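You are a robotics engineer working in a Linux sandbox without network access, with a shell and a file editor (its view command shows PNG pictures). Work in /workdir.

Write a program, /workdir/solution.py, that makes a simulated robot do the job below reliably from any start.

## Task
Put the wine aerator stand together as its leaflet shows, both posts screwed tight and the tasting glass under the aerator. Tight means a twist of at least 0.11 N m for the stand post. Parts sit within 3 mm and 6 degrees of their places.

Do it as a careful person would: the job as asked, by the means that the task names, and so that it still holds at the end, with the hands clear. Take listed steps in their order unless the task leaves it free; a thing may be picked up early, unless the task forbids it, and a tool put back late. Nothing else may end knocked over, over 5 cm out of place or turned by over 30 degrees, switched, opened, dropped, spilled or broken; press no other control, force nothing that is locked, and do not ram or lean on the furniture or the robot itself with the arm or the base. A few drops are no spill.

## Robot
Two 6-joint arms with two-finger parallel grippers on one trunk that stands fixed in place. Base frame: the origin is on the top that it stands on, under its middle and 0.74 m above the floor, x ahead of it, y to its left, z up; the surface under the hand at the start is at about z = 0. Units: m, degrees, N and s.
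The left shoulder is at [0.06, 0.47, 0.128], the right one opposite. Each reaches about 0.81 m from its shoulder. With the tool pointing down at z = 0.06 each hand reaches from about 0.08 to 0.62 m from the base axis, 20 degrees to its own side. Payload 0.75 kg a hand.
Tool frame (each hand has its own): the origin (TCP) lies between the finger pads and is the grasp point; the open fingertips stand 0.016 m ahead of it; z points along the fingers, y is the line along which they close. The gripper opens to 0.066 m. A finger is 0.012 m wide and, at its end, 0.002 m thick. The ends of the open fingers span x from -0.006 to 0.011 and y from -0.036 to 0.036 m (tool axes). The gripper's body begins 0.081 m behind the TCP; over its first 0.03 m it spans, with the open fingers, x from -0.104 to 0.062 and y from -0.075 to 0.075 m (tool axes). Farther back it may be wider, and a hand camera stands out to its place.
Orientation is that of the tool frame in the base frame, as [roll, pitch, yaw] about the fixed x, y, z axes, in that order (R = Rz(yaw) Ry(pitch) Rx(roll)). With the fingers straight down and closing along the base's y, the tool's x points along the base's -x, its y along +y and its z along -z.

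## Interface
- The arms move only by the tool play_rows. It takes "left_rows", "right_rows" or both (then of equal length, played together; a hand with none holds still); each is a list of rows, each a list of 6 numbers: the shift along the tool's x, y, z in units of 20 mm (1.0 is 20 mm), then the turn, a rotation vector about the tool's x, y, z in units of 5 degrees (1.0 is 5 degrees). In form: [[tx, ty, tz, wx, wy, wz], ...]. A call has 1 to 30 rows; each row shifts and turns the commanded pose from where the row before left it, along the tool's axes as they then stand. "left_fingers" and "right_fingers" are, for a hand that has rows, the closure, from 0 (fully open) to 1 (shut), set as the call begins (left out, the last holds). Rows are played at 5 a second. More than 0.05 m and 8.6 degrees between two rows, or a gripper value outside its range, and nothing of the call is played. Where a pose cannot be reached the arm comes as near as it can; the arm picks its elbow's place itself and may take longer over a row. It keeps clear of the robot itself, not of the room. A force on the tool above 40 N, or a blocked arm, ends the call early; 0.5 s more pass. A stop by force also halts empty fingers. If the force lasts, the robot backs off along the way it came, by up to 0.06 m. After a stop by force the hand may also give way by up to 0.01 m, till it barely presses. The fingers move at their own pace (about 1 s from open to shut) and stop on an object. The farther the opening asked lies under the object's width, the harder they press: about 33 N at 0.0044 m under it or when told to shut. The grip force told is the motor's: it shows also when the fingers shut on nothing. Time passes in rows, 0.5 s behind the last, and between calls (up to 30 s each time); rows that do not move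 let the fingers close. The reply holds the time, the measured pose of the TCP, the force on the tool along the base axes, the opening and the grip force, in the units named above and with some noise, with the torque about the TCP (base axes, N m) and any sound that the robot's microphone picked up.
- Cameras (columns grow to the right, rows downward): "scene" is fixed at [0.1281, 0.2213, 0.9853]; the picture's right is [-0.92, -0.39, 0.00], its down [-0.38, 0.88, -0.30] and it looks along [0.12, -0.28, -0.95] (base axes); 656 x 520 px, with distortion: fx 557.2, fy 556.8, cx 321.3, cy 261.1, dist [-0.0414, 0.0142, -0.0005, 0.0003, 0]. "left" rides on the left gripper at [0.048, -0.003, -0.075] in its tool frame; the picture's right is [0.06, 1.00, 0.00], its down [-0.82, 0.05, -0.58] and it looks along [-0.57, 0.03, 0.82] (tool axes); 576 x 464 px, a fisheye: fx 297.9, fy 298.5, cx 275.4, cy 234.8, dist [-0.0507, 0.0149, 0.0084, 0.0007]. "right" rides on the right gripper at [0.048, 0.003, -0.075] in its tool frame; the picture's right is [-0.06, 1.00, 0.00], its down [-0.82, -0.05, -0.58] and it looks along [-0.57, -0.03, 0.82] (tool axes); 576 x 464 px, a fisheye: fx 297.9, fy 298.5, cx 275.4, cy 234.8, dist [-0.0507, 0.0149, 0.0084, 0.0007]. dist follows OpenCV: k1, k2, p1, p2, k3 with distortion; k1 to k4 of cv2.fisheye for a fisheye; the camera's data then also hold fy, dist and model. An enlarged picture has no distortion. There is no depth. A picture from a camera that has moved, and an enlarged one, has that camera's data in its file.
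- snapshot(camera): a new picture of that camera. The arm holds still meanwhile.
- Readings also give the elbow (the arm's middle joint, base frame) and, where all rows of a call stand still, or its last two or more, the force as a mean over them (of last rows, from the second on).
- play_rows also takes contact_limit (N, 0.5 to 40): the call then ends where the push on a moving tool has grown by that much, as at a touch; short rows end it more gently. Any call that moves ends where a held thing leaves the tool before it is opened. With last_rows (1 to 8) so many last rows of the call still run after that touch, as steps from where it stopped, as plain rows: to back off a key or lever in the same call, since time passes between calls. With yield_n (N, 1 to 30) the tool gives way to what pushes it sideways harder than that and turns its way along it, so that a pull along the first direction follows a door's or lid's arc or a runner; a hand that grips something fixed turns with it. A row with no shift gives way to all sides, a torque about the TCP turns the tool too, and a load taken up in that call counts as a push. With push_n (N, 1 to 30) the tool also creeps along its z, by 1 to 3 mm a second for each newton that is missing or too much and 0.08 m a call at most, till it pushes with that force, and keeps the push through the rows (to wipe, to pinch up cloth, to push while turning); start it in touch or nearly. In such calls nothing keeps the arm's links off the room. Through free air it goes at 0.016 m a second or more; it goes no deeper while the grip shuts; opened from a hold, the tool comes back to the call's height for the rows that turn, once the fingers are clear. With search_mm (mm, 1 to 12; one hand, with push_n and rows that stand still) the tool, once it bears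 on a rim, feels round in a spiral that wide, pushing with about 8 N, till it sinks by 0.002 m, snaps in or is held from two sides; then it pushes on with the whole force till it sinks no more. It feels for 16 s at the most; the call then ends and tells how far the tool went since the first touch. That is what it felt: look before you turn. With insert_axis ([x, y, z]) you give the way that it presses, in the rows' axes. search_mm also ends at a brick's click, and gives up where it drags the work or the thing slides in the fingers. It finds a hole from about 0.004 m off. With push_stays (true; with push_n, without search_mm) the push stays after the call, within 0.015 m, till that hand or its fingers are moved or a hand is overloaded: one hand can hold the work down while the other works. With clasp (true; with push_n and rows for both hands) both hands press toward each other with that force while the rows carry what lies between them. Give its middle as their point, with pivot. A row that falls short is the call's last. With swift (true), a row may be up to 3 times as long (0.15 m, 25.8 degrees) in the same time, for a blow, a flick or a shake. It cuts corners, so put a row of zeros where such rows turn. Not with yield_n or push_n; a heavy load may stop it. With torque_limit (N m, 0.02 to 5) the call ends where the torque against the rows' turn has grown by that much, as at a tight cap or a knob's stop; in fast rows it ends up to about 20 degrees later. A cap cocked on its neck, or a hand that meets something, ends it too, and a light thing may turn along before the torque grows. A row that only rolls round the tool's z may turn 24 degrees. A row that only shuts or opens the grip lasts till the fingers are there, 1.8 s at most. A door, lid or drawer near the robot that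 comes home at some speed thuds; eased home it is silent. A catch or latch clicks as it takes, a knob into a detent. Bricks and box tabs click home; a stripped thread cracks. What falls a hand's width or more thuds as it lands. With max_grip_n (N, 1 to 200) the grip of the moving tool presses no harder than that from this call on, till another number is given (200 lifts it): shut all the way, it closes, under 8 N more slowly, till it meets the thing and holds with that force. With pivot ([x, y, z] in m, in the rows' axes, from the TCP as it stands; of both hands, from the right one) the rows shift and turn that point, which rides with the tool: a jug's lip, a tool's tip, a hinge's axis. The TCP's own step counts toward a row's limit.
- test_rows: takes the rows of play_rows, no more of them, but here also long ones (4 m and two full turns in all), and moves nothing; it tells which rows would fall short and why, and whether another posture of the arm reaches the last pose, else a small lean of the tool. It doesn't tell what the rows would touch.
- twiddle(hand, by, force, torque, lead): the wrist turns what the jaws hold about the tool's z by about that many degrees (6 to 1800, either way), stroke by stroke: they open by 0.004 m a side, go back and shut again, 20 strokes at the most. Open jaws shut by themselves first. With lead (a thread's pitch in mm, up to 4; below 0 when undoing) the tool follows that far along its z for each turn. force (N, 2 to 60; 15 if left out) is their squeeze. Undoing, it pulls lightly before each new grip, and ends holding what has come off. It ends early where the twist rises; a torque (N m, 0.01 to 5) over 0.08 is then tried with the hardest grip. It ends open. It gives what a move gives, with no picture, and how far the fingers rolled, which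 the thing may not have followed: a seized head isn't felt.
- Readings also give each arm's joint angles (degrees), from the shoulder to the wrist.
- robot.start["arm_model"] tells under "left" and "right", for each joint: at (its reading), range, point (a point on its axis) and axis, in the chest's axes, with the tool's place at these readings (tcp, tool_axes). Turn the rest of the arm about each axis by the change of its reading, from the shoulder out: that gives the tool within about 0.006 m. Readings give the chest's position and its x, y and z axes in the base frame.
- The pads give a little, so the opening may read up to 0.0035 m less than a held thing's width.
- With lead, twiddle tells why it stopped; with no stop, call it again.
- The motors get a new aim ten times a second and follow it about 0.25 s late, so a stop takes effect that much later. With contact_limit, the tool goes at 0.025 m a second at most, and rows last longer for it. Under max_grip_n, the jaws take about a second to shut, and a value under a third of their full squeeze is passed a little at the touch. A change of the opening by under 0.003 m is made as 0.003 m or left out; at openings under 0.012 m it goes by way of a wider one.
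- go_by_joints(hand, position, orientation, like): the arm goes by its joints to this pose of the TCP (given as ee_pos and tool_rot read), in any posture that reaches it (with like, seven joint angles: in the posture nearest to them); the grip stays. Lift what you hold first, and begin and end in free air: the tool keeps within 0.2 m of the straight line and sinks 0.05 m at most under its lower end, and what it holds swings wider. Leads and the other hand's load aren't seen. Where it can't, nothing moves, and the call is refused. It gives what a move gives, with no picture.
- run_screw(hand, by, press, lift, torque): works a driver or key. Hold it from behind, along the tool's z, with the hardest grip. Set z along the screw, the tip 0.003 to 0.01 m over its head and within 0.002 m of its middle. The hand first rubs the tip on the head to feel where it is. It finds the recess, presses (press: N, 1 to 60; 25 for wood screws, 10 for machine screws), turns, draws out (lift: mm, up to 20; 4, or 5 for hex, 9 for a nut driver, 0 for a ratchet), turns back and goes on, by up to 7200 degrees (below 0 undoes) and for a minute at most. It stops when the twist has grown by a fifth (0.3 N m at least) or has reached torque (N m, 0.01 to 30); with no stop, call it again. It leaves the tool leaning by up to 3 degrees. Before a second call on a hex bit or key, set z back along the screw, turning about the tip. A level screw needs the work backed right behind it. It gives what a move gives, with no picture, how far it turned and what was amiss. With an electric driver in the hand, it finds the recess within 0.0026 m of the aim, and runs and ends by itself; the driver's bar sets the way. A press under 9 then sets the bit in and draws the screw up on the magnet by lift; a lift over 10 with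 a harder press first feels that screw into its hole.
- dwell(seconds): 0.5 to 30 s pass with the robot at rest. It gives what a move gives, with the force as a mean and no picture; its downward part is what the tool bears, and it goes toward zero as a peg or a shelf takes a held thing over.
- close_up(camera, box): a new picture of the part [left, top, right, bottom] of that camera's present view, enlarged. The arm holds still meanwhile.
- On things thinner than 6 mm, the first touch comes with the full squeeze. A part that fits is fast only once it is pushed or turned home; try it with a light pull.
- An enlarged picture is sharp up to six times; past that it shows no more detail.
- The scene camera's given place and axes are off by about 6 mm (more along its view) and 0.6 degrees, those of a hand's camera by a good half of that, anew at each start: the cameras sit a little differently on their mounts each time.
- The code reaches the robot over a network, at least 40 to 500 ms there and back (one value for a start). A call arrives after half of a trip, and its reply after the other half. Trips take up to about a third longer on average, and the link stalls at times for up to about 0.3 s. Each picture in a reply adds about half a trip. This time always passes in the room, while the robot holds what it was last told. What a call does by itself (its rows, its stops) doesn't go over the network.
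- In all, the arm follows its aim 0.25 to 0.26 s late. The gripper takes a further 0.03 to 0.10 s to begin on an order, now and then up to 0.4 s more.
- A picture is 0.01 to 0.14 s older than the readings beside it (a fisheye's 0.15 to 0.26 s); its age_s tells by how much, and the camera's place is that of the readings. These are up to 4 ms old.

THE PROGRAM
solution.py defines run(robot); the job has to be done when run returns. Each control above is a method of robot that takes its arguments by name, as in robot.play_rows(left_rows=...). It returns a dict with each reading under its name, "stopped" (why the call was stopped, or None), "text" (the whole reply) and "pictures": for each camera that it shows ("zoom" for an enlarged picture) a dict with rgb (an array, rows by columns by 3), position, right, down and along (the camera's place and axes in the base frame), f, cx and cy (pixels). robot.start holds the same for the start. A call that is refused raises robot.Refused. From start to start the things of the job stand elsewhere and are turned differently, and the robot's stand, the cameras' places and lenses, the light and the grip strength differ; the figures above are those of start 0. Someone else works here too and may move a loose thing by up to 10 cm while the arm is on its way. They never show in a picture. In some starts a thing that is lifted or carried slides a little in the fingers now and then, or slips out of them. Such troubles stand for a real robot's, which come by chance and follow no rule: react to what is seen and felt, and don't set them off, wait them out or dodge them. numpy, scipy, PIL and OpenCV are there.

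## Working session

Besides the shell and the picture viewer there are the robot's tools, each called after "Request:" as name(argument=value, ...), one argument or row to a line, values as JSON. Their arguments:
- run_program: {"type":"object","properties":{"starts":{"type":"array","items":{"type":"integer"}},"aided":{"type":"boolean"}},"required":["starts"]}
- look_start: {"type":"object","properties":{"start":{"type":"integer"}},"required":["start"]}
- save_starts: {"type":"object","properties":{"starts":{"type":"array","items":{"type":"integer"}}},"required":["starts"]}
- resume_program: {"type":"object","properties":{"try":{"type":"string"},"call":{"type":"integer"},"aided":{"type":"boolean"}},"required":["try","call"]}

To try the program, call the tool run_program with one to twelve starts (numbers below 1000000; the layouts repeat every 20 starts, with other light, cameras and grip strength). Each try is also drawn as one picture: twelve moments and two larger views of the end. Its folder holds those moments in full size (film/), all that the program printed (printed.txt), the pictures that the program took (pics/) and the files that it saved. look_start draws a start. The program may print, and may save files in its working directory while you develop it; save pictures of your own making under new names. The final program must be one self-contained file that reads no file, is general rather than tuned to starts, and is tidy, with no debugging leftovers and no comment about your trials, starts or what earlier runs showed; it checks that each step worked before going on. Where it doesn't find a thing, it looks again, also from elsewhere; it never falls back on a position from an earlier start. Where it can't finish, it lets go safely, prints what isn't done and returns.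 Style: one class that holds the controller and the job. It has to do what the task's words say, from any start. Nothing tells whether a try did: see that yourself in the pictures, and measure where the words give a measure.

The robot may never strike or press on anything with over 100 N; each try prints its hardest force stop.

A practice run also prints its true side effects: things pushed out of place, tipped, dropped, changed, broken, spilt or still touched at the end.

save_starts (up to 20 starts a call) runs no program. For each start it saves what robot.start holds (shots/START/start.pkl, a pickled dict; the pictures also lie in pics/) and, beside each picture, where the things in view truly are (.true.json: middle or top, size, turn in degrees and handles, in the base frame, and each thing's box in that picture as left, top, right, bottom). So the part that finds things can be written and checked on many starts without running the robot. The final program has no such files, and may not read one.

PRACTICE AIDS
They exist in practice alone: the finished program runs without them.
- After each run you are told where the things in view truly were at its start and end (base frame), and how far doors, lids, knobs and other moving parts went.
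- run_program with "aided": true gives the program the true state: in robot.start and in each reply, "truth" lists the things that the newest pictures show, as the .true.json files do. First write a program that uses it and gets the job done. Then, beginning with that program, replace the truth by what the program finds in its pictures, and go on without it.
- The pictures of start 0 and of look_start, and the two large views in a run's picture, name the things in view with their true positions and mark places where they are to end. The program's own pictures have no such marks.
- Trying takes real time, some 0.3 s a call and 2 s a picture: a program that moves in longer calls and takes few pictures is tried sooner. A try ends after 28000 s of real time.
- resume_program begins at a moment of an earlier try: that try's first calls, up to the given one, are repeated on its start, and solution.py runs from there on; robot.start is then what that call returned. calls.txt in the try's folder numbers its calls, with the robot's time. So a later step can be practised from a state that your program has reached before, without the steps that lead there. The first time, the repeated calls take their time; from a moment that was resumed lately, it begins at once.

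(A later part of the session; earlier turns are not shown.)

```bash
cd /workdir && sed -n 520,620p src/60_controller.py && cat src/00_head.py src/10_geometry.py src/20_shapes.py
```

```text
            view = self.look(arm)
            self.track_stand([view], 0.003)
            post.pose = self.seat(name)
            if not self.track(post, [view], 0.001, 0.002, 0.3):
                raise RuntimeError(f"the {name} is no longer on its stud")

        post = self.things[name]
        arm = min(self.arms, key=lambda arm: np.linalg.norm(arm.shoulder - post.pose[:3, 3]))
        rolls = np.radians(np.arange(-145, 146, 5))
        rolls = [roll for roll in rolls if in_range(rolled(arm, grasp(), roll))]
        if not rolls:
            raise RuntimeError(f"no hand reaches over the {name}")
        self.take_over(arm)
        self.set_gap(arm, opening_for(post))
        self.travel(arm, rolled(arm, backed_off(post, post.pose, grasp()), rolls[0] + 0.5))
        sight()
        self.slide(arm, true_tool(arm, rolled(arm, grasp(), rolls[0] + 0.5)), 0.008)
        friction = np.mean([self.twist(arm, 10, 0) for _ in range(5)])
        tight = False
        for _ in range(9):
            self.follow(arm, [rolled(arm, grasp(), rolls[0] + 0.5 * tight)], 0.04)
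            if tight:
                break
            sight()
            self.settle(arm, true_tool(arm, rolled(arm, grasp(), rolls[0])), PAD * (0, 0, 1), 0.0008, 0.004)
            self.set_gap(arm, 0)
            tight = has_hold(arm, post) and self.stroke(arm, rolls[-1], friction)
            self.set_gap(arm, opening_for(post))
        self.slide(arm, backed_off(post, post.pose, self.tool(arm)), 0.008)
        sight()
        if not tight or not self.is_seated(name):
            raise RuntimeError(f"the {name} does not get tight")
        post.pose = self.seat(name)

    # ------------------------------------------------------------ the job

    def advance(self):
        """Does the next thing that the leaflet asks for."""
        name = next(name for name in SEATS if name not in self.placed)
        if set(NAMES) - {"block"} - set(self.things) and not self.searched:
            self.searched = True
            return self.look_again()
        self.searched = False
        if not {"base", name} <= set(self.things):
            raise RuntimeError(f"the {name if 'base' in self.things else 'base'} is nowhere to be seen")
        if not self.first_stud:
            self.first_stud = -POST_Y * np.sign(apply(inverse(self.things["base"].pose), self.things[name].pose[:3, 3])[1])
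        if not self.is_seated(name):
            self.bring(name)
        if self.is_seated(name):
            if self.things[name].kind == "post":
                self.screw(name)
            self.placed.append(name)

    def recover(self):
        """Brings both hands, empty and open, out of the way."""
        for arm in sorted(self.arms, key=lambda arm: not arm.held):
            self.play(arm, [[0.0] * 6] * 3)
            arm.pressing = False
            if arm.held and has_hold(arm, arm.held):
                lifted = joints_for(arm, raised(self.tool(arm), 0.02))
                if in_range(lifted):
                    self.follow(arm, [lifted], 0.008)
                self.set_down(arm, [arm.origin, *self.resting_places(arm.held)])
            elif arm.held:
                self.things = {name: thing for name, thing in self.things.items() if thing is not arm.held}
                arm.held = None
            if arm.gap < 0.03:
                self.set_gap(arm, 0.04)
            self.park(arm)

    def do_steps(self):
        trouble = None
        for _ in range(24):
            try:
                if trouble:
                    self.recover()
                trouble = None
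                if len(self.placed) == len(SEATS):
                    return self.recover()
                self.advance()
            except (RuntimeError, self.robot.Refused) as error:
                trouble = error
                self.say('TROUBLE', error)  # DBG

    def work(self):
        self.things["board"] = make_thing("board", find_board(make_view(self.robot.start["pictures"]["scene"])).pose)
        self.take_stock()
        self.do_steps()
        print("Not done:", [name for name in SEATS if name not in self.placed])
"""Puts the wine aerator stand together: posts, drip dish, glass, bridge, aerator, strainer."""

from types import SimpleNamespace

import cv2
import numpy as np
from numpy.lib.stride_tricks import sliding_window_view
from scipy.sparse.csgraph import dijkstra
from scipy.spatial.transform import Rotation

UPPER_ARM, FOREARM, HAND = np.array([0.0595, 0, 0.3]), 0.3, 0.1997
JOINT_RANGE = np.radians([[-150, -95, 33, -100, 15, -165], [150, 66, 165, 100, 120, 165]])
FRICTION = np.radians([0.15, 0.25, 0.25, 0.05, 0.1, 0.15])
LOADED_FRICTION = np.radians([0, 0.55, 0.2, 0, 0, 0])
DEAD_BAND = np.radians([0.04, 0.15, 0.06, 0.15, 0.06, 0.15])
ERROR_SIZES = np.array([
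    [0.004, 0.004, 0.002, 0.004, 0.004, 0.001],
    [0.015, 0.01, 0.01, 0.04, 0.04, 0.04],
    [1e-5, 0.012, 0.012, 0.01, 0.01, 1e-5],
    [0.003, 0.003, 0.003, 0.005, 0.005, 0.005],
    [0.0007, 0.0007, 0.0007, 0.003, 0.003, 0.003]])

FINGER_EDGES = np.array([[(13.9, 14.9, -12), (8.6, 2.1, 16)], [(8.6, 0, 16), (-1.3, 0, 16)],
                         [(-1.3, 0, 16), (-20.1, 5.3, -35)]])
FINGER_SECTIONS = np.array([(-74, -31, 25, 8, 27), (-58, -31, 25, 7, 27), (-38, -21, 21, 5, 27), (16, -2, 9, 0, 2)])
GRIPPER_BOXES = np.array([[(-20, -75, -99), (20, 75, -74)], [(-30, -24, -99), (31, 24, -91)],
                          [(-34, -18, -138), (20, 18, -99)], [(-34, -34, -170), (31, 34, -138)],
                          [(38, -10, -100), (62, 10, -73)], [(-68, -15, -138), (-34, 15, -108)],
                          [(-88, -24, -150), (-68, 24, -104)], [(-118, -24, -135), (-88, 24, -96)]])
LINK_RADIUS = 0.035
TRAVEL_ROOM = 0.018
FAR = 0.08
OPEN = 0.066
POST_Y = 0.0625

SURVEY = [((0.30, 0.15, 0.24), -10, 0), ((0.22, 0.04, 0.22), -100, 15), ((0.17, 0.16, 0.24), -85, 0),
          ((0.36, 0.22, 0.24), -165, 0), ((0.18, 0.35, 0.25), -70, 0), ((0.24, 0.31, 0.26), 5, 5)]
PARKED = (0.27, 0.44, 0.29)

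CELL = 0.005
WORK_AREA = np.moveaxis(np.mgrid[0.02:0.54:CELL, -0.52:0.52:CELL, 0:1][..., 0], 0, -1)
IMAGE_CIRCLE = 1.0
EDGE_NOISE = 1.5

ANY = (0, 0, 0)
LIGHTER = (1 / 3, 1 / 3, 1 / 3)
DARKER = (-1 / 3, -1 / 3, -1 / 3)
OFF_MAT = (2, -2, 0)
OFF_RED = (-0.7, 0.7, 0)
ONTO_MAT = (-1.5, 1.5, 0)
OFF_GLASS = (0, 0, -1)

# For each kind: the fit that leaves no doubt, and how it may rest (tilt in degrees, height over the ground).
RESTS = {
    "aerator": (0.38, [(0, 0), (68, 0), (180, 0), (90, 0)]),
    "bridge": (0.53, [(0, 0.01), (0, 0), (12, 0)]),
    "base": (0.4, [(0, 0)]),
    "block": (0.45, [(0, 0)]),
    "post": (0.46, [(0, 0), (90, 0)]),
    "strainer": (0.46, [(0, 0), (45, 0), (180, 0)]),
    "dish": (0.46, [(0, 0), (22, 0), (180, 0)]),
    "glass": (0.33, [(0, 0), (78, 0), (180, 0)]),
}
# For each part: its width between the fingers, the height of their pads on it, and how deep it goes into its seat.
HOLDS = {"post": (0.0224, 0.097, 0.013), "dish": (0.058, 0.0135, 0.004), "glass": (0.055, 0.038, 0.002),
         "bridge": (0.052, 0.007, 0.012), "aerator": (0.054, 0.069, 0.03), "strainer": (0.056, 0.0215, 0.014)}
# The leaflet's order: each part, what it sits on, and how high above that one's foot.
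SEATS = {"first post": ("base", 0.016), "second post": ("base", 0.016), "dish": ("base", 0.012), "glass": ("base", 0.015),
         "bridge": ("base", 0.151), "aerator": ("bridge", -0.038), "strainer": ("aerator", 0.071)}
PITCH = 0.00125
SCREW_HEIGHT = 0.112
TIGHT = 0.16
PAD = np.array([0.003, 0, 0.01])
NAMES = ("aerator", "bridge", "base", "block", "first post", "second post", "strainer", "dish", "glass")

# ---------------------------------------------------------------- rigid frames

def frame(position=(0, 0, 0), rotvec=(0, 0, 0)):
    pose = np.eye(4)
    pose[:3, :3] = cv2.Rodrigues(np.array(rotvec, float))[0]
    pose[:3, 3] = position
    return pose


def inverse(pose):
    out = np.eye(4)
    out[:3, :3] = pose[:3, :3].T
    out[:3, 3] = -pose[:3, :3].T @ pose[:3, 3]
    return out


def apply(pose, points):
    return np.asarray(points, float) @ pose[:3, :3].T + pose[:3, 3]


def unit(vectors):
    return vectors / (np.linalg.norm(vectors, axis=-1, keepdims=True) + 1e-12)


def rotation_vector(matrix):
    return Rotation.from_matrix(matrix).as_rotvec()


def difference(goal, pose):
    """Shift and turn, along the outer axes, that take pose to goal."""
    return np.r_[goal[:3, 3] - pose[:3, 3], rotation_vector(goal[:3, :3] @ pose[:3, :3].T)]


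def displaced(pose, step, pivot=None):
    """The pose turned by step[3:] about a pivot (its own origin if none) and shifted by step[:3]."""
    pivot = pose[:3, 3] if pivot is None else pivot
    return frame(pivot + step[:3], step[3:]) @ frame(-pivot) @ pose


def raised(pose, height):
    return frame((0, 0, height)) @ pose


def spun(angle):
    return frame(rotvec=(0, 0, angle))


def between(start, goal, count):
    step = difference(goal, start)
    return [displaced(start, step * (k + 1) / count) for k in range(count)]


def tool_pose(position, heading=0.0, lean=0.0):
    """Fingers down, then pointing out towards the heading by the lean (both in degrees)."""
    turn = spun(np.radians(heading)) @ frame(rotvec=(0, np.pi - np.radians(lean), 0))
    return frame(position) @ turn


def tilt_of(pose):
    return np.degrees(np.arccos(np.clip(pose[2, 2], -1, 1)))


def spread(across, up, tilt, turn):
    """Uncertainty of a pose (metres and degrees), one column for each way in which it may be off."""
    return np.diag([across, across, up, *np.radians([tilt, tilt, turn])])


# ---------------------------------------------------------------- cameras

def make_view(picture):
    pose = frame(picture["position"])
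    axes = np.column_stack([picture[key] for key in ("right", "down", "along")])
    pose[:3, :3] = Rotation.from_matrix(axes).as_matrix()
    rgb = np.asarray(picture["rgb"], np.float32)
    view = SimpleNamespace(
        rgb=rgb, pose=pose, fisheye=picture.get("model") == "fisheye",
        focal=np.array([picture["f"], picture.get("fy", picture["f"])]),
        centre=np.array([picture["cx"], picture["cy"]]),
        dist=np.array(picture.get("dist", np.zeros(5)), float),
        usable=np.zeros(rgb.shape[:2], np.float32))
    view.usable[3:-3, 3:-3] = 1
    if view.fisheye:
        rows, columns = np.indices(view.usable.shape)
        view.usable *= np.hypot(columns - view.centre[0], rows - view.centre[1]) < IMAGE_CIRCLE * view.focal[0]
    return view


def project(view, points):
    local = (points - view.pose[:3, 3]) @ view.pose[:3, :3]
    k = view.dist
    if view.fisheye:
        radius = np.hypot(local[..., 0], local[..., 1]) + 1e-12
        angle = np.arctan2(radius, local[..., 2])
        a2 = np.minimum(angle ** 2, 2.0)
        gain = angle * (1 + a2 * (k[0] + a2 * (k[1] + a2 * (k[2] + a2 * k[3])))) / radius
        return local[..., :2] * gain[..., None] * view.focal + view.centre
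    x, y = np.moveaxis(local[..., :2] / np.maximum(local[..., 2:], 1e-3), -1, 0)
    r2 = np.minimum(x * x + y * y, 1.5)
    gain = 1 + r2 * (k[0] + r2 * (k[1] + r2 * k[4]))
    bent = [x * gain + 2 * k[2] * x * y + k[3] * (r2 + 2 * x * x),
            y * gain + 2 * k[3] * x * y + k[2] * (r2 + 2 * y * y)]
    return np.stack(bent, -1) * view.focal + view.centre


def sample(image, pixels):
    """Values of an image at sub-pixel places; zero outside it."""
    flat = pixels.reshape(-1, 2).astype(np.float32)
    width = 64 + len(flat) // 10000
    grid = np.pad(flat, ((0, width - len(flat) % width), (0, 0))).reshape(-1, width, 2)
    values = cv2.remap(image, np.clip(grid, -1e4, 1e4), None, cv2.INTER_LINEAR)
    return values.reshape(-1, *image.shape[2:])[:len(flat)].reshape(pixels.shape[:-1] + image.shape[2:])

# ---------------------------------------------------------------- shapes (origin in the middle of the foot)

def outline_rows(points, along, outward, tone=ANY):
    """Outline points, each with its tangent, its outward direction and the colour change across it."""
    return np.stack(np.broadcast_arrays(points, along, outward, np.array(tone)), 1).astype(float)


def ring(radius, z, tone=ANY, y=0.0):
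    count = int(np.clip(radius / 0.0004, 16, 64))
    angle = np.arange(count) * 2 * np.pi / count
    radial = np.column_stack([np.cos(angle), np.sin(angle), np.zeros(count)])
    return outline_rows(radial * radius + [0, y, z], radial[:, [1, 0, 2]] * [-1, 1, 0], radial, tone)


def segment(start, end, outward, tone=ANY, step=0.003):
    start, end = np.array(start, float), np.array(end, float)
    count = max(2, int(np.linalg.norm(end - start) / step))
    points = start + np.outer((np.arange(count) + 0.5) / count, end - start)
    return outline_rows(points, unit(end - start), np.array(outward), tone)


def lathe(outside, inside, rings, tones=ANY, band=None):
    """A turned part from its (radius, height) profile in mm: up the outside, then down the inside."""
    polygon = np.array([(0, 0), *outside, *inside, (0, (inside or outside)[-1][1])])
    section = np.zeros(np.int32(polygon.max(0)[::-1] * 4 + 16), np.uint8)
    cv2.fillPoly(section, [np.round(polygon * 4 + 8).astype(np.int32)], 1)
    section[:, :9] = section[:, 9:10]
    space = np.ones((int(outside[-1][1] + 2000 * FAR), int(max(outside)[0] + 1000 * FAR)), np.uint8)
    cv2.fillPoly(space, [np.round(np.add([(0, 0), *outside, (0, outside[-1][1])], (0, 1000 * FAR))).astype(np.int32)], 0)
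    nearness = np.maximum(FAR - cv2.distanceTransform(space, cv2.DIST_L2, cv2.DIST_MASK_PRECISE) / 1000, 0)
    profile = np.array(outside) / 1000
    radius, height = profile.max(0)
    circles = [ring(r / 1000, z / 1000, *tone) for r, z, *tone in rings]
    return SimpleNamespace(
        round=True, profile=profile, radius=radius, height=height, band=band, nearness=nearness,
        reach=np.hypot(radius, height / 2), tones=np.broadcast_to(tones, (len(profile) - 1, 3)),
        section=cv2.erode(section, np.ones((5, 5), np.uint8)), rings=np.vstack([np.zeros((0, 4, 3)), *circles]))


def slab(width, length, height, holes=(), tones=(ANY, ANY, ANY), step=0.003):
    """A plate in mm with holes (y, radius, depth). Tones: top against the ground, top against side, foot."""
    half = np.array([width, length]) / 2000
    return SimpleNamespace(round=False, half=half, height=height / 1000, holes=np.reshape(holes, (-1, 3)) / 1000,
                           reach=np.hypot(np.hypot(*half), height / 2000), tones=tones, step=step)


def lathe_outline(shape, eye):
    rows = [shape.rings]
    distance, bearing = np.hypot(eye[0], eye[1]) + 1e-9, np.arctan2(eye[1], eye[0])
    for (r0, z0), (r1, z1), tone in zip(shape.profile, shape.profile[1:], shape.tones):
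        cosine = (r0 + (r1 - r0) * (eye[2] - z0) / max(z1 - z0, 1e-9)) / distance
        if z1 - z0 > 0.0035 and abs(cosine) < 0.97:
            for angle in bearing + np.arccos(cosine) * np.array([-1, 1]):
                c, s = np.cos(angle), np.sin(angle)
                rows.append(segment((r0 * c, r0 * s, z0), (r1 * c, r1 * s, z1), (c, s, 0), tone, 0.002))
    if shape.band:
        inner, outer, low, high = np.array(shape.band) / 1000
        for radius, z in (inner, high), (outer, low), (outer, high):
            edge = ring(radius, z)
            facing = np.sum(unit(eye - edge[:, 0]) * edge[:, 2], 1) * (1 if radius == outer else -1)
            rows.append(edge[(facing > 0.3) | ((eye[2] > z) == (z == high))])
    return np.vstack(rows)


def slab_outline(shape, eye):
    top = np.array([0, 0, shape.height])
    rows = [ring(radius, shape.height, ANY, y) for y, radius, _ in shape.holes]
    for outward in np.array([[1, 0, 0], [0, 1, 0], [-1, 0, 0], [0, -1, 0]]):
        middle = outward * np.r_[shape.half, 0]
        wing = np.abs(outward[[1, 0, 2]]) * np.r_[shape.half, 0]
        edge = segment(middle - wing + top, middle + wing + top, outward, shape.tones[0], shape.step)
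        facing = unit(eye - edge[:, 0]) @ outward
        rows.append(edge[facing < 0])
        crease, foot = edge[facing > 0.1], edge[facing > 0.1]
        crease[:, 3], foot[:, 3] = shape.tones[1:]
        foot[:, 0] -= top
        rows += [crease, foot] if shape.height > 0.011 else [crease]
    return np.vstack(rows)


def is_solid(shape, points):
    if shape.round:
        cells = np.stack([np.hypot(points[..., 0], points[..., 1]), points[..., 2]], -1) * 4000 + 8
        return sample(shape.section, cells) > 0
    inside = np.all(np.abs(points[..., :2]) < shape.half - 0.0005, -1)
    inside &= np.abs(points[..., 2] - shape.height / 2) < shape.height / 2 - 0.0005
    for y, radius, depth in shape.holes:
        inside &= (np.hypot(points[..., 0], points[..., 1] - y) > radius) | (points[..., 2] < shape.height - depth)
    return inside


def moved_outline(pose, outline):
    out = outline.copy()
    out[:, :3] = outline[:, :3] @ pose[:3, :3].T
    out[:, 0] += pose[:3, 3]
    return out


def is_hidden(points, eye, bodies):
    """Which of the points the bodies, given as (shape, pose), hide from the eye."""
    hidden = np.zeros(len(points), bool)
    for shape, pose in bodies:
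        if shape.round and shape.band:
            continue
        local, start = apply(inverse(pose), points), apply(inverse(pose), eye)
        rays, middle = unit(start - local), np.array([0, 0, shape.height / 2])
        nearest = np.sum((middle - local) * rays, 1)
        miss = np.linalg.norm(local + rays * nearest[:, None] - middle, axis=1)
        near = (miss < shape.reach) & (nearest > -shape.reach)
        if near.any():
            first = np.maximum(nearest[near] - shape.reach, 0.001)
            last = np.minimum(nearest[near] + shape.reach, np.linalg.norm(start - local[near], axis=1))
            probes = local[near, None] + rays[near, None] * np.linspace(first, last, 48).T[..., None]
            hidden[near] |= is_solid(shape, probes).any(1)
    return hidden


def outliner(members, others=()):
    """For fit(): the visible outline of a rigid group of (shape, place in the group) among other bodies."""
    def outline_of(view, pose):
        eye = apply(inverse(pose), view.pose[:3, 3])
        rows = np.vstack([
            moved_outline(place, (lathe_outline if shape.round else slab_outline)(shape, apply(inverse(place), eye)))
            for shape, place in members])
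        bodies = [*members, *((shape, inverse(pose) @ place) for shape, place in others)]
        return rows[~is_hidden(rows[:, 0], eye, bodies)]
    return outline_of


SHAPES = {
    "table": slab(1500, 2000, 100),
    "trunk": lathe([(55, 0), (55, 25), (40, 30), (40, 600)], [], []),
    "arm stand": lathe([(110, 0), (110, 20), (75, 30), (75, 130)], [], []),
    "leaflet": slab(20, 900, 330),
    "unknown": slab(500, 900, 160),
    "board": slab(330, 770, 10, tones=(OFF_MAT,) * 3, step=0.01),
    "block": slab(48, 48, 52, [(0, 17, 52)]),
    "base": slab(110, 180, 16, [(0, 30.3, 4)], (ONTO_MAT, DARKER, LIGHTER)),
    "bridge": slab(52, 160, 12, [(0, 17.2, 12), (-62.5, 6.2, 12), (62.5, 6.2, 12)]),
    "stud": lathe([(4, 0), (4, 10.5), (3, 12)], [], [], DARKER),
    "post": lathe([(11, 0), (11, 85), (11.2, 85), (11.2, 125), (11, 125), (11, 135), (4.8, 135), (4.8, 144), (3.5, 147)],
                  [], [(11, 0), (11.2, 85), (11.2, 125), (11, 135), (3.5, 147)]),
    "dish": lathe([(29, 0), (29, 16)], [(26, 16), (26, 4)], [(28.8, 0.3), (29, 16), (26, 16)]),
    "glass": lathe([(17, 0), (21, 5), (24, 13), (25.3, 19), (27, 28), (27.6, 36), (27.2, 46), (25.6, 58), (23.5, 69), (23.5, 72)],
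                   [], [], OFF_GLASS, (22, 24, 69, 72)),
    "aerator": lathe([(4.8, 0), (7, 16), (16, 34), (16, 50), (24, 50), (27, 53), (27, 85)], [(23, 85), (23, 60)],
                     [(4.8, 0, OFF_RED), (27, 53.2), (27, 85), (23.1, 85, LIGHTER)], OFF_RED),
    "strainer": lathe([(19, 0), (21.5, 14), (28, 14), (28, 26)], [(24.4, 26), (16, 3)],
                      [(28, 14), (28, 26), (24.4, 26), (16, 3)]),
}
LEAFLET = frame((0.195, 0, 0), (0, np.radians(35), 0))


def make_thing(kind, pose):
    members = [(SHAPES[kind], np.eye(4))]
    if kind == "base":
        members += [(SHAPES["stud"], frame((0, y, SHAPES["base"].height))) for y in (-POST_Y, POST_Y)]
    return SimpleNamespace(kind=kind, shape=SHAPES[kind], members=members, pose=pose)
```

```bash
cd /workdir && cat src/30_edges.py src/40_arms.py
```

```text
# ---------------------------------------------------------------- fitting outlines to pictures

def trace(view, outline, pose, pivot):
    """Pixels, image normals and motion Jacobian of the outline points that the view can show."""
    points = apply(pose, outline[:, 0])
    pixels = project(view, points)
    shown = sample(view.usable, pixels) > 0.99
    outline, points, pixels = outline[shown], points[shown], pixels[shown]
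    slope = np.stack([project(view, points + 1e-5 * axis) - pixels for axis in np.eye(3)], -1) / 1e-5
    along = unit(np.einsum("nij,nj->ni", slope, outline[:, 1] @ pose[:3, :3].T))
    normals = along[:, ::-1] * [1, -1]
    push = np.einsum("ni,nij->nj", normals, slope)
    side = np.where(np.sum(push * (outline[:, 2] @ pose[:3, :3].T), 1) < 0, -1, 1)[:, None]
    normals, push = normals * side, push * side
    return outline, pixels, normals, np.hstack([push, np.cross(points - pivot, push)])


def find_edges(view, pixels, normals, tones, reach):
    """Offsets (pixels) and strengths (0 to 1) of the clearest edges along each normal.

    A tone is the colour change expected outwards across the edge; without one any change counts.
    """
    steps = np.arange(-reach - 1.5, reach + 1.51, 0.5)
    line = pixels[:, None] + normals[:, None] * steps[:, None]
    along = (normals[:, ::-1] * [1, -1])[:, None]
    profile = sum(sample(view.rgb, line + along * k) for k in (-1.5, -0.5, 0.5, 1.5)) / 4
    change = (profile[:, 4:] - profile[:, :-4] + 2 * (profile[:, 3:-1] - profile[:, 1:-3])) / 2
    level = (profile[:, 4:] + profile[:, :-4]) / 2 + 25
    toned = np.einsum("nmc,nc->nm", change / level, tones)
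    size = np.linalg.norm(change, axis=2) / np.sqrt(3)
    contrast = np.where(tones.any(1)[:, None], toned, size / level.mean(2))
    before, here, after = size[:, :-2], size[:, 1:-1], size[:, 2:]
    peak = (here > before) & (here >= after) & (sample(view.usable, line[:, 3:-3]) > 0.5)
    strength = np.clip((contrast[:, 1:-1] - 0.03) / (np.abs(contrast[:, 1:-1]) + 0.06), 0, 1) * peak
    offset = steps[3:-3] + 0.25 * (before - after) / np.minimum(before - 2 * here + after, -1e-6) * peak
    best = np.argsort(-strength, axis=1)[:, :3 + int(reach) // 2]
    return np.take_along_axis(offset, best, 1), np.take_along_axis(strength, best, 1)


def best_sample(offsets, strengths, jacobian, rng):
    """Annealed random search for the step (in standard deviations) that lays most points on edges."""
    reach = np.abs(offsets).max() + 4
    grid = np.arange(-reach, reach, 0.25)
    index = np.arange(len(offsets))
    scale = np.sqrt(np.mean(np.sum(jacobian ** 2, 1)))
    seeds, width = np.zeros((1, jacobian.shape[1])), 1.25
    while True:
        blur = max(0.7, 0.35 * width * scale)
        table = np.max(strengths[..., None] * np.exp(-0.5 * ((grid - offsets[..., None]) / blur) ** 2), 1)
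        steps = seeds[rng.integers(len(seeds), size=1200)] + width * rng.normal(size=(1200, seeds.shape[1]))
        steps[:len(seeds)] = seeds
        cells = np.clip((steps @ jacobian.T + reach) * 4 + 0.5, 0, len(grid) - 1).astype(int)
        score = table[index, cells].mean(1) - 0.002 * np.sum(steps ** 2, 1)
        seeds = steps[np.argsort(-score)[:24]]
        if width * scale < 1.2:
            return seeds[0]
        width *= 0.55


def fit(views, outline_of, start, doubt, pivot=None):
    """Fit a pose to the edges in the views; outline_of(view, pose) gives the points to look for.

    Returns the pose, its information matrix, the share of the points that lie on edges and their number.
    """
    pivot = start[:3, 3] if pivot is None else pivot
    rng = np.random.default_rng(0)
    total = np.zeros(doubt.shape[1])
    result = SimpleNamespace(pose=start, information=np.zeros((6, 6)), score=0.0, count=0)
    for narrowing in (1.0, 0.25, 0.0, 0.0):
        found = []
        for view in views:
            outline = outline_of(view, result.pose)
            if len(outline):
                found.append((view, *trace(view, outline, result.pose, pivot + doubt[:3] @ total)))
        found = [item for item in found if len(item[1])]
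        if sum(len(item[1]) for item in found) < 12:
            return SimpleNamespace(pose=start, information=np.zeros((6, 6)), score=0.0, count=0)
        motion = np.vstack([item[4] for item in found])
        jacobian = motion @ doubt
        reach = np.clip(3 * narrowing * np.percentile(np.linalg.norm(jacobian, axis=1), 90), 3, 60)
        edges = [find_edges(view, pixels, normals, outline[:, 3], reach)
                 for view, outline, pixels, normals, _ in found]
        offsets, strengths = (np.vstack(column) for column in zip(*edges))
        step = np.zeros(len(total))
        if narrowing:
            step = narrowing * best_sample(offsets, strengths, narrowing * jacobian, rng)
        for width in (1.5, 1.0, 1.0, 0.7, 0.7, 0.7):
            gaps = offsets - (jacobian @ step)[:, None]
            weights = strengths * np.exp(-0.5 * (gaps / width) ** 2)
            pick = np.arange(len(gaps)), np.argmax(weights, 1)
            weight = weights[pick] / EDGE_NOISE ** 2
            normal = jacobian.T @ (jacobian * weight[:, None]) + np.eye(len(step))
            step += np.linalg.solve(normal, jacobian.T @ (weight * gaps[pick]) - total - step)
        total += step
        result = SimpleNamespace(
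            pose=displaced(start, doubt @ total, pivot), information=motion.T @ (motion * weight[:, None]),
            score=float(weights[pick].mean()), count=len(gaps))
    return result


# ---------------------------------------------------------------- arms (joint angles in radians)

def forward(shoulder, joints):
    """Tool poses, elbows and wrists for joint angles."""
    upper = Rotation.from_euler("ZY", joints[..., :2])
    fore = Rotation.from_euler("ZY", np.stack([joints[..., 0], joints[..., 1] + joints[..., 2]], -1))
    elbow = shoulder + upper.apply(UPPER_ARM)
    wrist = elbow + fore.apply((0, 0, FOREARM))
    pose = np.zeros(joints.shape[:-1] + (4, 4))
    pose[..., :3, :3] = (fore * Rotation.from_euler("ZYZ", joints[..., 3:])).as_matrix()
    pose[..., :3, 3] = wrist + HAND * pose[..., :3, 2]
    pose[..., 3, 3] = 1
    return pose, elbow, wrist


def backward(shoulder, pose):
    """Elbow-up joint angles for tool poses; the elbow comes out straight where they are too far."""
    x, y, z = np.moveaxis(pose[..., :3, 3] - HAND * pose[..., :3, 2] - shoulder, -1, 0)
    span, upper, crank = np.sqrt(x * x + y * y + z * z), np.linalg.norm(UPPER_ARM), np.arctan2(*UPPER_ARM[::2])
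    inner = np.arccos(np.clip((upper ** 2 + span ** 2 - FOREARM ** 2) / (2 * upper * span), -1, 1))
    bend = np.arccos(np.clip((span ** 2 - upper ** 2 - FOREARM ** 2) / (2 * upper * FOREARM), -1, 1))
    waist, pitch = np.arctan2(y, x), np.arctan2(np.hypot(x, y), z) - inner
    fore = Rotation.from_euler("ZY", np.stack([waist, pitch + bend], -1)).as_matrix()
    rest = np.swapaxes(fore, -1, -2) @ pose[..., :3, :3]
    return np.stack([waist, pitch - crank, bend + crank, np.arctan2(rest[..., 1, 2], rest[..., 0, 2]),
                     np.arccos(np.clip(rest[..., 2, 2], -1, 1)), np.arctan2(rest[..., 2, 1], -rest[..., 2, 0])], -1)


def in_range(joints):
    """Whether postures keep off the joints' ends, and keep the gripper's outrigger off the forearm."""
    folded = (np.abs(joints[..., 5]) > np.radians(120)) & (joints[..., 4] > np.radians(98))
    return np.all((joints > JOINT_RANGE[0]) & (joints < JOINT_RANGE[1]), -1) & ~folded


def leverage(joints):
    """How hard gravity pulls on each joint; about 1 with its links level."""
    _, lift, elbow, twist, pitch, _ = np.moveaxis(joints, -1, 0)
    fore = lift + elbow
    hand = np.sin(fore) * np.cos(pitch) + np.cos(fore) * np.sin(pitch) * np.cos(twist)
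    pull = np.zeros(joints.shape)
    pull[..., 1] = 0.6 * np.sin(lift + 0.2) + 0.35 * np.sin(fore) + 0.07 * hand
    pull[..., 2] = 0.85 * np.sin(fore) + 0.15 * hand
    pull[..., 3] = -np.sin(fore) * np.sin(pitch) * np.sin(twist)
    pull[..., 4] = np.sin(fore) * np.cos(pitch) * np.cos(twist) + np.cos(fore) * np.sin(pitch)
    return pull


def friction_band(joints):
    """How far each joint's command has to lead before the joint follows."""
    return FRICTION + LOADED_FRICTION * np.abs(leverage(joints))


def read_pose(reply, side):
    pose = frame(reply[f"{side}_ee_pos"])
    pose[:3, :3] = Rotation.from_euler("xyz", reply[f"{side}_tool_rot"], degrees=True).as_matrix()
    return pose


def make_arm(side, start):
    """An arm's state. Its errors: place of its stand, joint offsets, sag, camera mount and local drift."""
    model = start["arm_model"][side]
    shoulder = np.add(start["chest position"], (*model["point"][0][:2], 0))
    pose = read_pose(start, side)
    return SimpleNamespace(
        side=side, shoulder=shoulder, joints=backward(shoulder, pose), slack=np.zeros(6),
        gap=start[f"{side}_finger_gap"], mount=inverse(pose) @ make_view(start["pictures"][side]).pose,
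        errors=np.zeros(ERROR_SIZES.shape), covariance=np.diag(ERROR_SIZES.ravel() ** 2),
        seen_from=pose, held=None, origin=None, grip=None, pressing=False)


def true_tool(arm, joints, errors=None):
    """Where the tool really is at these joint readings."""
    stand, offsets, sag, _, drift = arm.errors if errors is None else errors
    pose = forward(arm.shoulder, joints + offsets + sag * leverage(joints))[0]
    return displaced(np.eye(4), stand, arm.shoulder) @ pose @ frame(drift[:3], drift[3:])


def true_mount(arm, errors=None):
    return displaced(arm.mount, (arm.errors if errors is None else errors)[3])


def true_camera(arm, joints, errors=None):
    return true_tool(arm, joints, errors) @ true_mount(arm, errors)


def joints_for(arm, poses):
    """The joint readings at which the tool really is at these poses."""
    stand, offsets, sag, _, drift = arm.errors
    joints = backward(arm.shoulder, inverse(displaced(np.eye(4), stand, arm.shoulder)) @ poses
                      @ inverse(frame(drift[:3], drift[3:])))
    return np.where(joints[..., 2:3] > JOINT_RANGE[0, 2] - 0.1,
                    joints - offsets - sag * leverage(joints - offsets), 0.0)


def sensitivity(arm, predict):
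    """How the pose predict(errors) moves with each of the arm's errors."""
    pose = predict(arm.errors)
    nudges = 1e-6 * np.eye(arm.errors.size).reshape(-1, *arm.errors.shape)
    return np.column_stack([difference(predict(arm.errors + nudge), pose) for nudge in nudges]) / 1e-6


def learn(arm, predict, measured, information):
    """Iterated Kalman update of the arm's errors from a measurement of the pose predict(errors)."""
    prior = arm.errors
    for _ in range(3):
        slope = sensitivity(arm, predict)
        covariance = np.linalg.inv(np.linalg.inv(arm.covariance) + slope.T @ information @ slope)
        surprise = difference(measured, predict(arm.errors)) + slope @ (arm.errors - prior).ravel()
        arm.errors = prior + (covariance @ slope.T @ information @ surprise).reshape(prior.shape)
    arm.covariance = (covariance + covariance.T) / 2


def forget_drift(arm, joints):
    """The local drift fades as the tool leaves the place where it was measured."""
    pose = forward(arm.shoulder, joints)[0]
    moved = np.linalg.norm(difference(pose, arm.seen_from) * [1, 1, 1, 0.2, 0.2, 0.2])
    keep = np.ones(arm.errors.shape)
    keep[4] = np.exp(-(moved + 0.01) / 0.15)
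    arm.errors, arm.seen_from = arm.errors * keep, pose
    arm.covariance = arm.covariance * np.outer(keep, keep) + np.diag((ERROR_SIZES ** 2 * (1 - keep ** 2)).ravel())


def rows_along(poses):
    """Rows for play_rows that lead through the poses."""
    steps = [inverse(before) @ after for before, after in zip(poses, poses[1:])]
    return [[*map(float, step[:3, 3] / 0.02), *map(float, np.degrees(rotation_vector(step[:3, :3])) / 5)]
            for step in steps]


# ---------------------------------------------------------------- the gripper's form

def on_fingers(points, gap):
    """Points of one finger (mm, y counted from its pad) on both fingers, in the tool frame."""
    points = np.asarray(points) / 1000 + (0, gap / 2, 0)
    return points, points * (1, -1, 1)


def finger_outline(gap):
    rows = []
    for side, corners in zip((1, -1), on_fingers(FINGER_EDGES, gap)):
        outwards = (1, 0, 0), (0, -side, 0), (0, -side, 0)
        rows += [segment(*ends, outward, LIGHTER, 0.0015)[1:-1] for ends, outward in zip(corners, outwards)]
    return np.vstack(rows)


def finger_points(gap):
    sections = [np.array([np.interp(z, FINGER_SECTIONS[:, 0], column) for column in FINGER_SECTIONS.T])
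                for z in np.linspace(-74, 16, 13)]
    return on_fingers([(x, y, z) for z, back, front, inner, outer in sections
                       for x in (back, (back + front) / 2, front) for y in (inner, outer)], gap)


def mask_fingers(view, mount, gap):
    """Marks what the fingers cover in a hand camera's view as unusable."""
    local = SimpleNamespace(**{**vars(view), "pose": mount})
    for side, (upper, tip, inner) in zip((1, -1), on_fingers(FINGER_EDGES, gap)):
        corners = [(0.035, side * 0.3, -0.04), upper[0] + (0.008, side * 0.02, 0), upper[0], upper[1], *tip, inner[1],
                   inner[1] + 0.8 * (inner[1] - inner[0]), (-0.3, side * gap, -0.2), (-0.1, side * 0.3, -0.15)]
        border = np.vstack([np.linspace(a, b, 12) for a, b in zip(corners, corners[1:] + corners[:1])])
        polygon = [np.round(project(local, border)).astype(np.int32)]
        cv2.fillPoly(view.usable, polygon, 0)
        cv2.polylines(view.usable, polygon, True, 0, 5)


def box_points(low, high, step=14):
    axes = [np.linspace(a, b, int((b - a) / step) + 2) for a, b in zip(low, high)]
    grid = np.stack(np.meshgrid(*axes), -1).reshape(-1, 3)
    return grid[np.any((grid == low) | (grid == high), 1)] / 1000


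GRIPPER_BODY = np.vstack([box_points(low, high) for low, high in GRIPPER_BOXES])


# ---------------------------------------------------------------- room to move

def distance_to(shape, points):
    """Distance from points in a shape's frame to its hull."""
    if shape.round:
        cells = np.stack([np.hypot(points[..., 0], points[..., 1]), points[..., 2] + FAR], -1) * 1000
        return FAR - sample(shape.nearness, cells)
    over = np.abs(points - (0, 0, shape.height / 2)) - (*shape.half, shape.height / 2)
    return np.linalg.norm(np.maximum(over, 0), axis=-1) + np.minimum(over.max(-1), 0)


def room(tools, points, bodies):
    """For each tool pose, the least distance between its points and the bodies, given as (shape, pose)."""
    least = np.full(len(tools), FAR)
    middle = (points.min(0) + points.max(0)) / 2
    size = np.linalg.norm(points - middle, axis=1).max()
    for shape, pose in bodies:
        local = inverse(pose) @ tools
        centres = local[:, :3, :3] @ middle + local[:, :3, 3]
        near = np.linalg.norm(centres - (0, 0, shape.height / 2), axis=1) < size + shape.reach + FAR / 2
        if near.any():
            placed = points @ np.swapaxes(local[near, :3, :3], 1, 2) + local[near, None, :3, 3]
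            least[near] = np.minimum(least[near], distance_to(shape, placed).min(1))
    return least


def arm_room(arm, joints, bodies, gap, load=()):
    """For each posture, how far the forearm, the gripper and the points of its load stay from the bodies."""
    least = room(true_tool(arm, joints), np.vstack([GRIPPER_BODY, *finger_points(gap), *load]), bodies)
    forearm = np.linspace(*forward(arm.shoulder, joints)[1:], 9)
    for shape, pose in bodies:
        least = np.minimum(least, distance_to(shape, apply(inverse(pose), forearm)).min(0) - LINK_RADIUS)
    return least


def waypoints(arm, ends):
    """Postures for a way between two to lead through: above them, back along their fingers, and strewn around."""
    rng, tools = np.random.default_rng(0), true_tool(arm, ends)
    near = [raised(tools @ frame((0, 0, -back)), up) for back in (0, 0.05, 0.1) for up in (0, 0.025, 0.05, 0.08, 0.12, 0.17)]
    near = np.vstack([ends, joints_for(arm, np.vstack(near[1:]))])
    strewn = ends[0] + rng.uniform(-0.3, 1.3, (150, 1)).clip(0, 1) * (ends[1] - ends[0])
    strewn += rng.uniform(0.2, 1, (150, 1)) * rng.normal((0, -0.3, 0, 0, 0, 0), (0.2, 0.2, 0.25, 0.1, 0.2, 0.2), (150, 6))
    return np.vstack([near, *(ends - (0, angle, 0, 0, 0, 0) for angle in (0.05, 0.1, 0.2, 0.35)), strewn])


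def route(arm, goal, bodies, load):
    """Postures that lead to the goal posture by a short way. It keeps its distance, the more the farther from its ends."""
    def is_free(postures, growth):
        away = np.linalg.norm(true_tool(arm, postures)[:, None, :3, 3] - places, axis=2)
        needed = np.minimum((tight + growth * away).min(1), TRAVEL_ROOM)
        return arm_room(arm, postures, bodies, arm.gap, load) > needed

    def is_open(a, b, growth):
        path = np.linspace(a, b, int(np.abs(b - a).max() / 0.02) + 3)[1:-1]
        return all(is_free(path[k::4], growth).all() for k in range(min(4, len(path))))

    ends = np.array([arm.joints, goal])
    places = true_tool(arm, ends)[:, :3, 3]
    tight = arm_room(arm, ends, bodies, arm.gap, load) - 0.002
    for growth in 0.12, 0.02:
        if is_open(*ends, growth):
            return ends[1:]
        nodes = waypoints(arm, ends)[2:]
        nodes = np.vstack([ends, nodes[in_range(nodes) & is_free(nodes, growth)]])
        lengths = np.linalg.norm((nodes[:, None] - nodes) * (0.5, 0.55, 0.45, 0.2, 0.25, 0.15), axis=2) + 0.04
        cleared = set()
        for _ in range(400):
            total, before = dijkstra(lengths, indices=1, return_predecessors=True)
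            if np.isinf(total[0]):
                break
            way = [0]
            while way[-1] != 1:
                way.append(before[way[-1]])
            for a, b in sorted(set(zip(way, way[1:])) - cleared):
                if not is_open(nodes[a], nodes[b], growth):
                    lengths[a, b] = lengths[b, a] = np.inf
                    break
                cleared.add((a, b))
            else:
                return nodes[way[1:]]
    raise RuntimeError(f"the {arm.side} arm has no free way")


def surface_points(shape):
    if not shape.round:
        return box_points(np.r_[-shape.half, 0] * 1000, np.r_[shape.half, shape.height] * 1000)
    heights = np.linspace(0, shape.height, int(shape.height / 0.01) + 2)
    return np.vstack([ring(np.interp(z, *shape.profile.T[::-1]), z)[::3, 0] for z in heights])


def step_sizes(poses):
    """Lengths of the steps between poses; a turn counts like the way of a point 0.3 m off its axis."""
    cosine = (np.sum(poses[1:, :3, :3] * poses[:-1, :3, :3], (1, 2)) - 1) / 2
    return np.maximum(np.linalg.norm(np.diff(poses[:, :3, 3], axis=0), axis=1), 0.3 * np.arccos(np.clip(cosine, -1, 1)))
```

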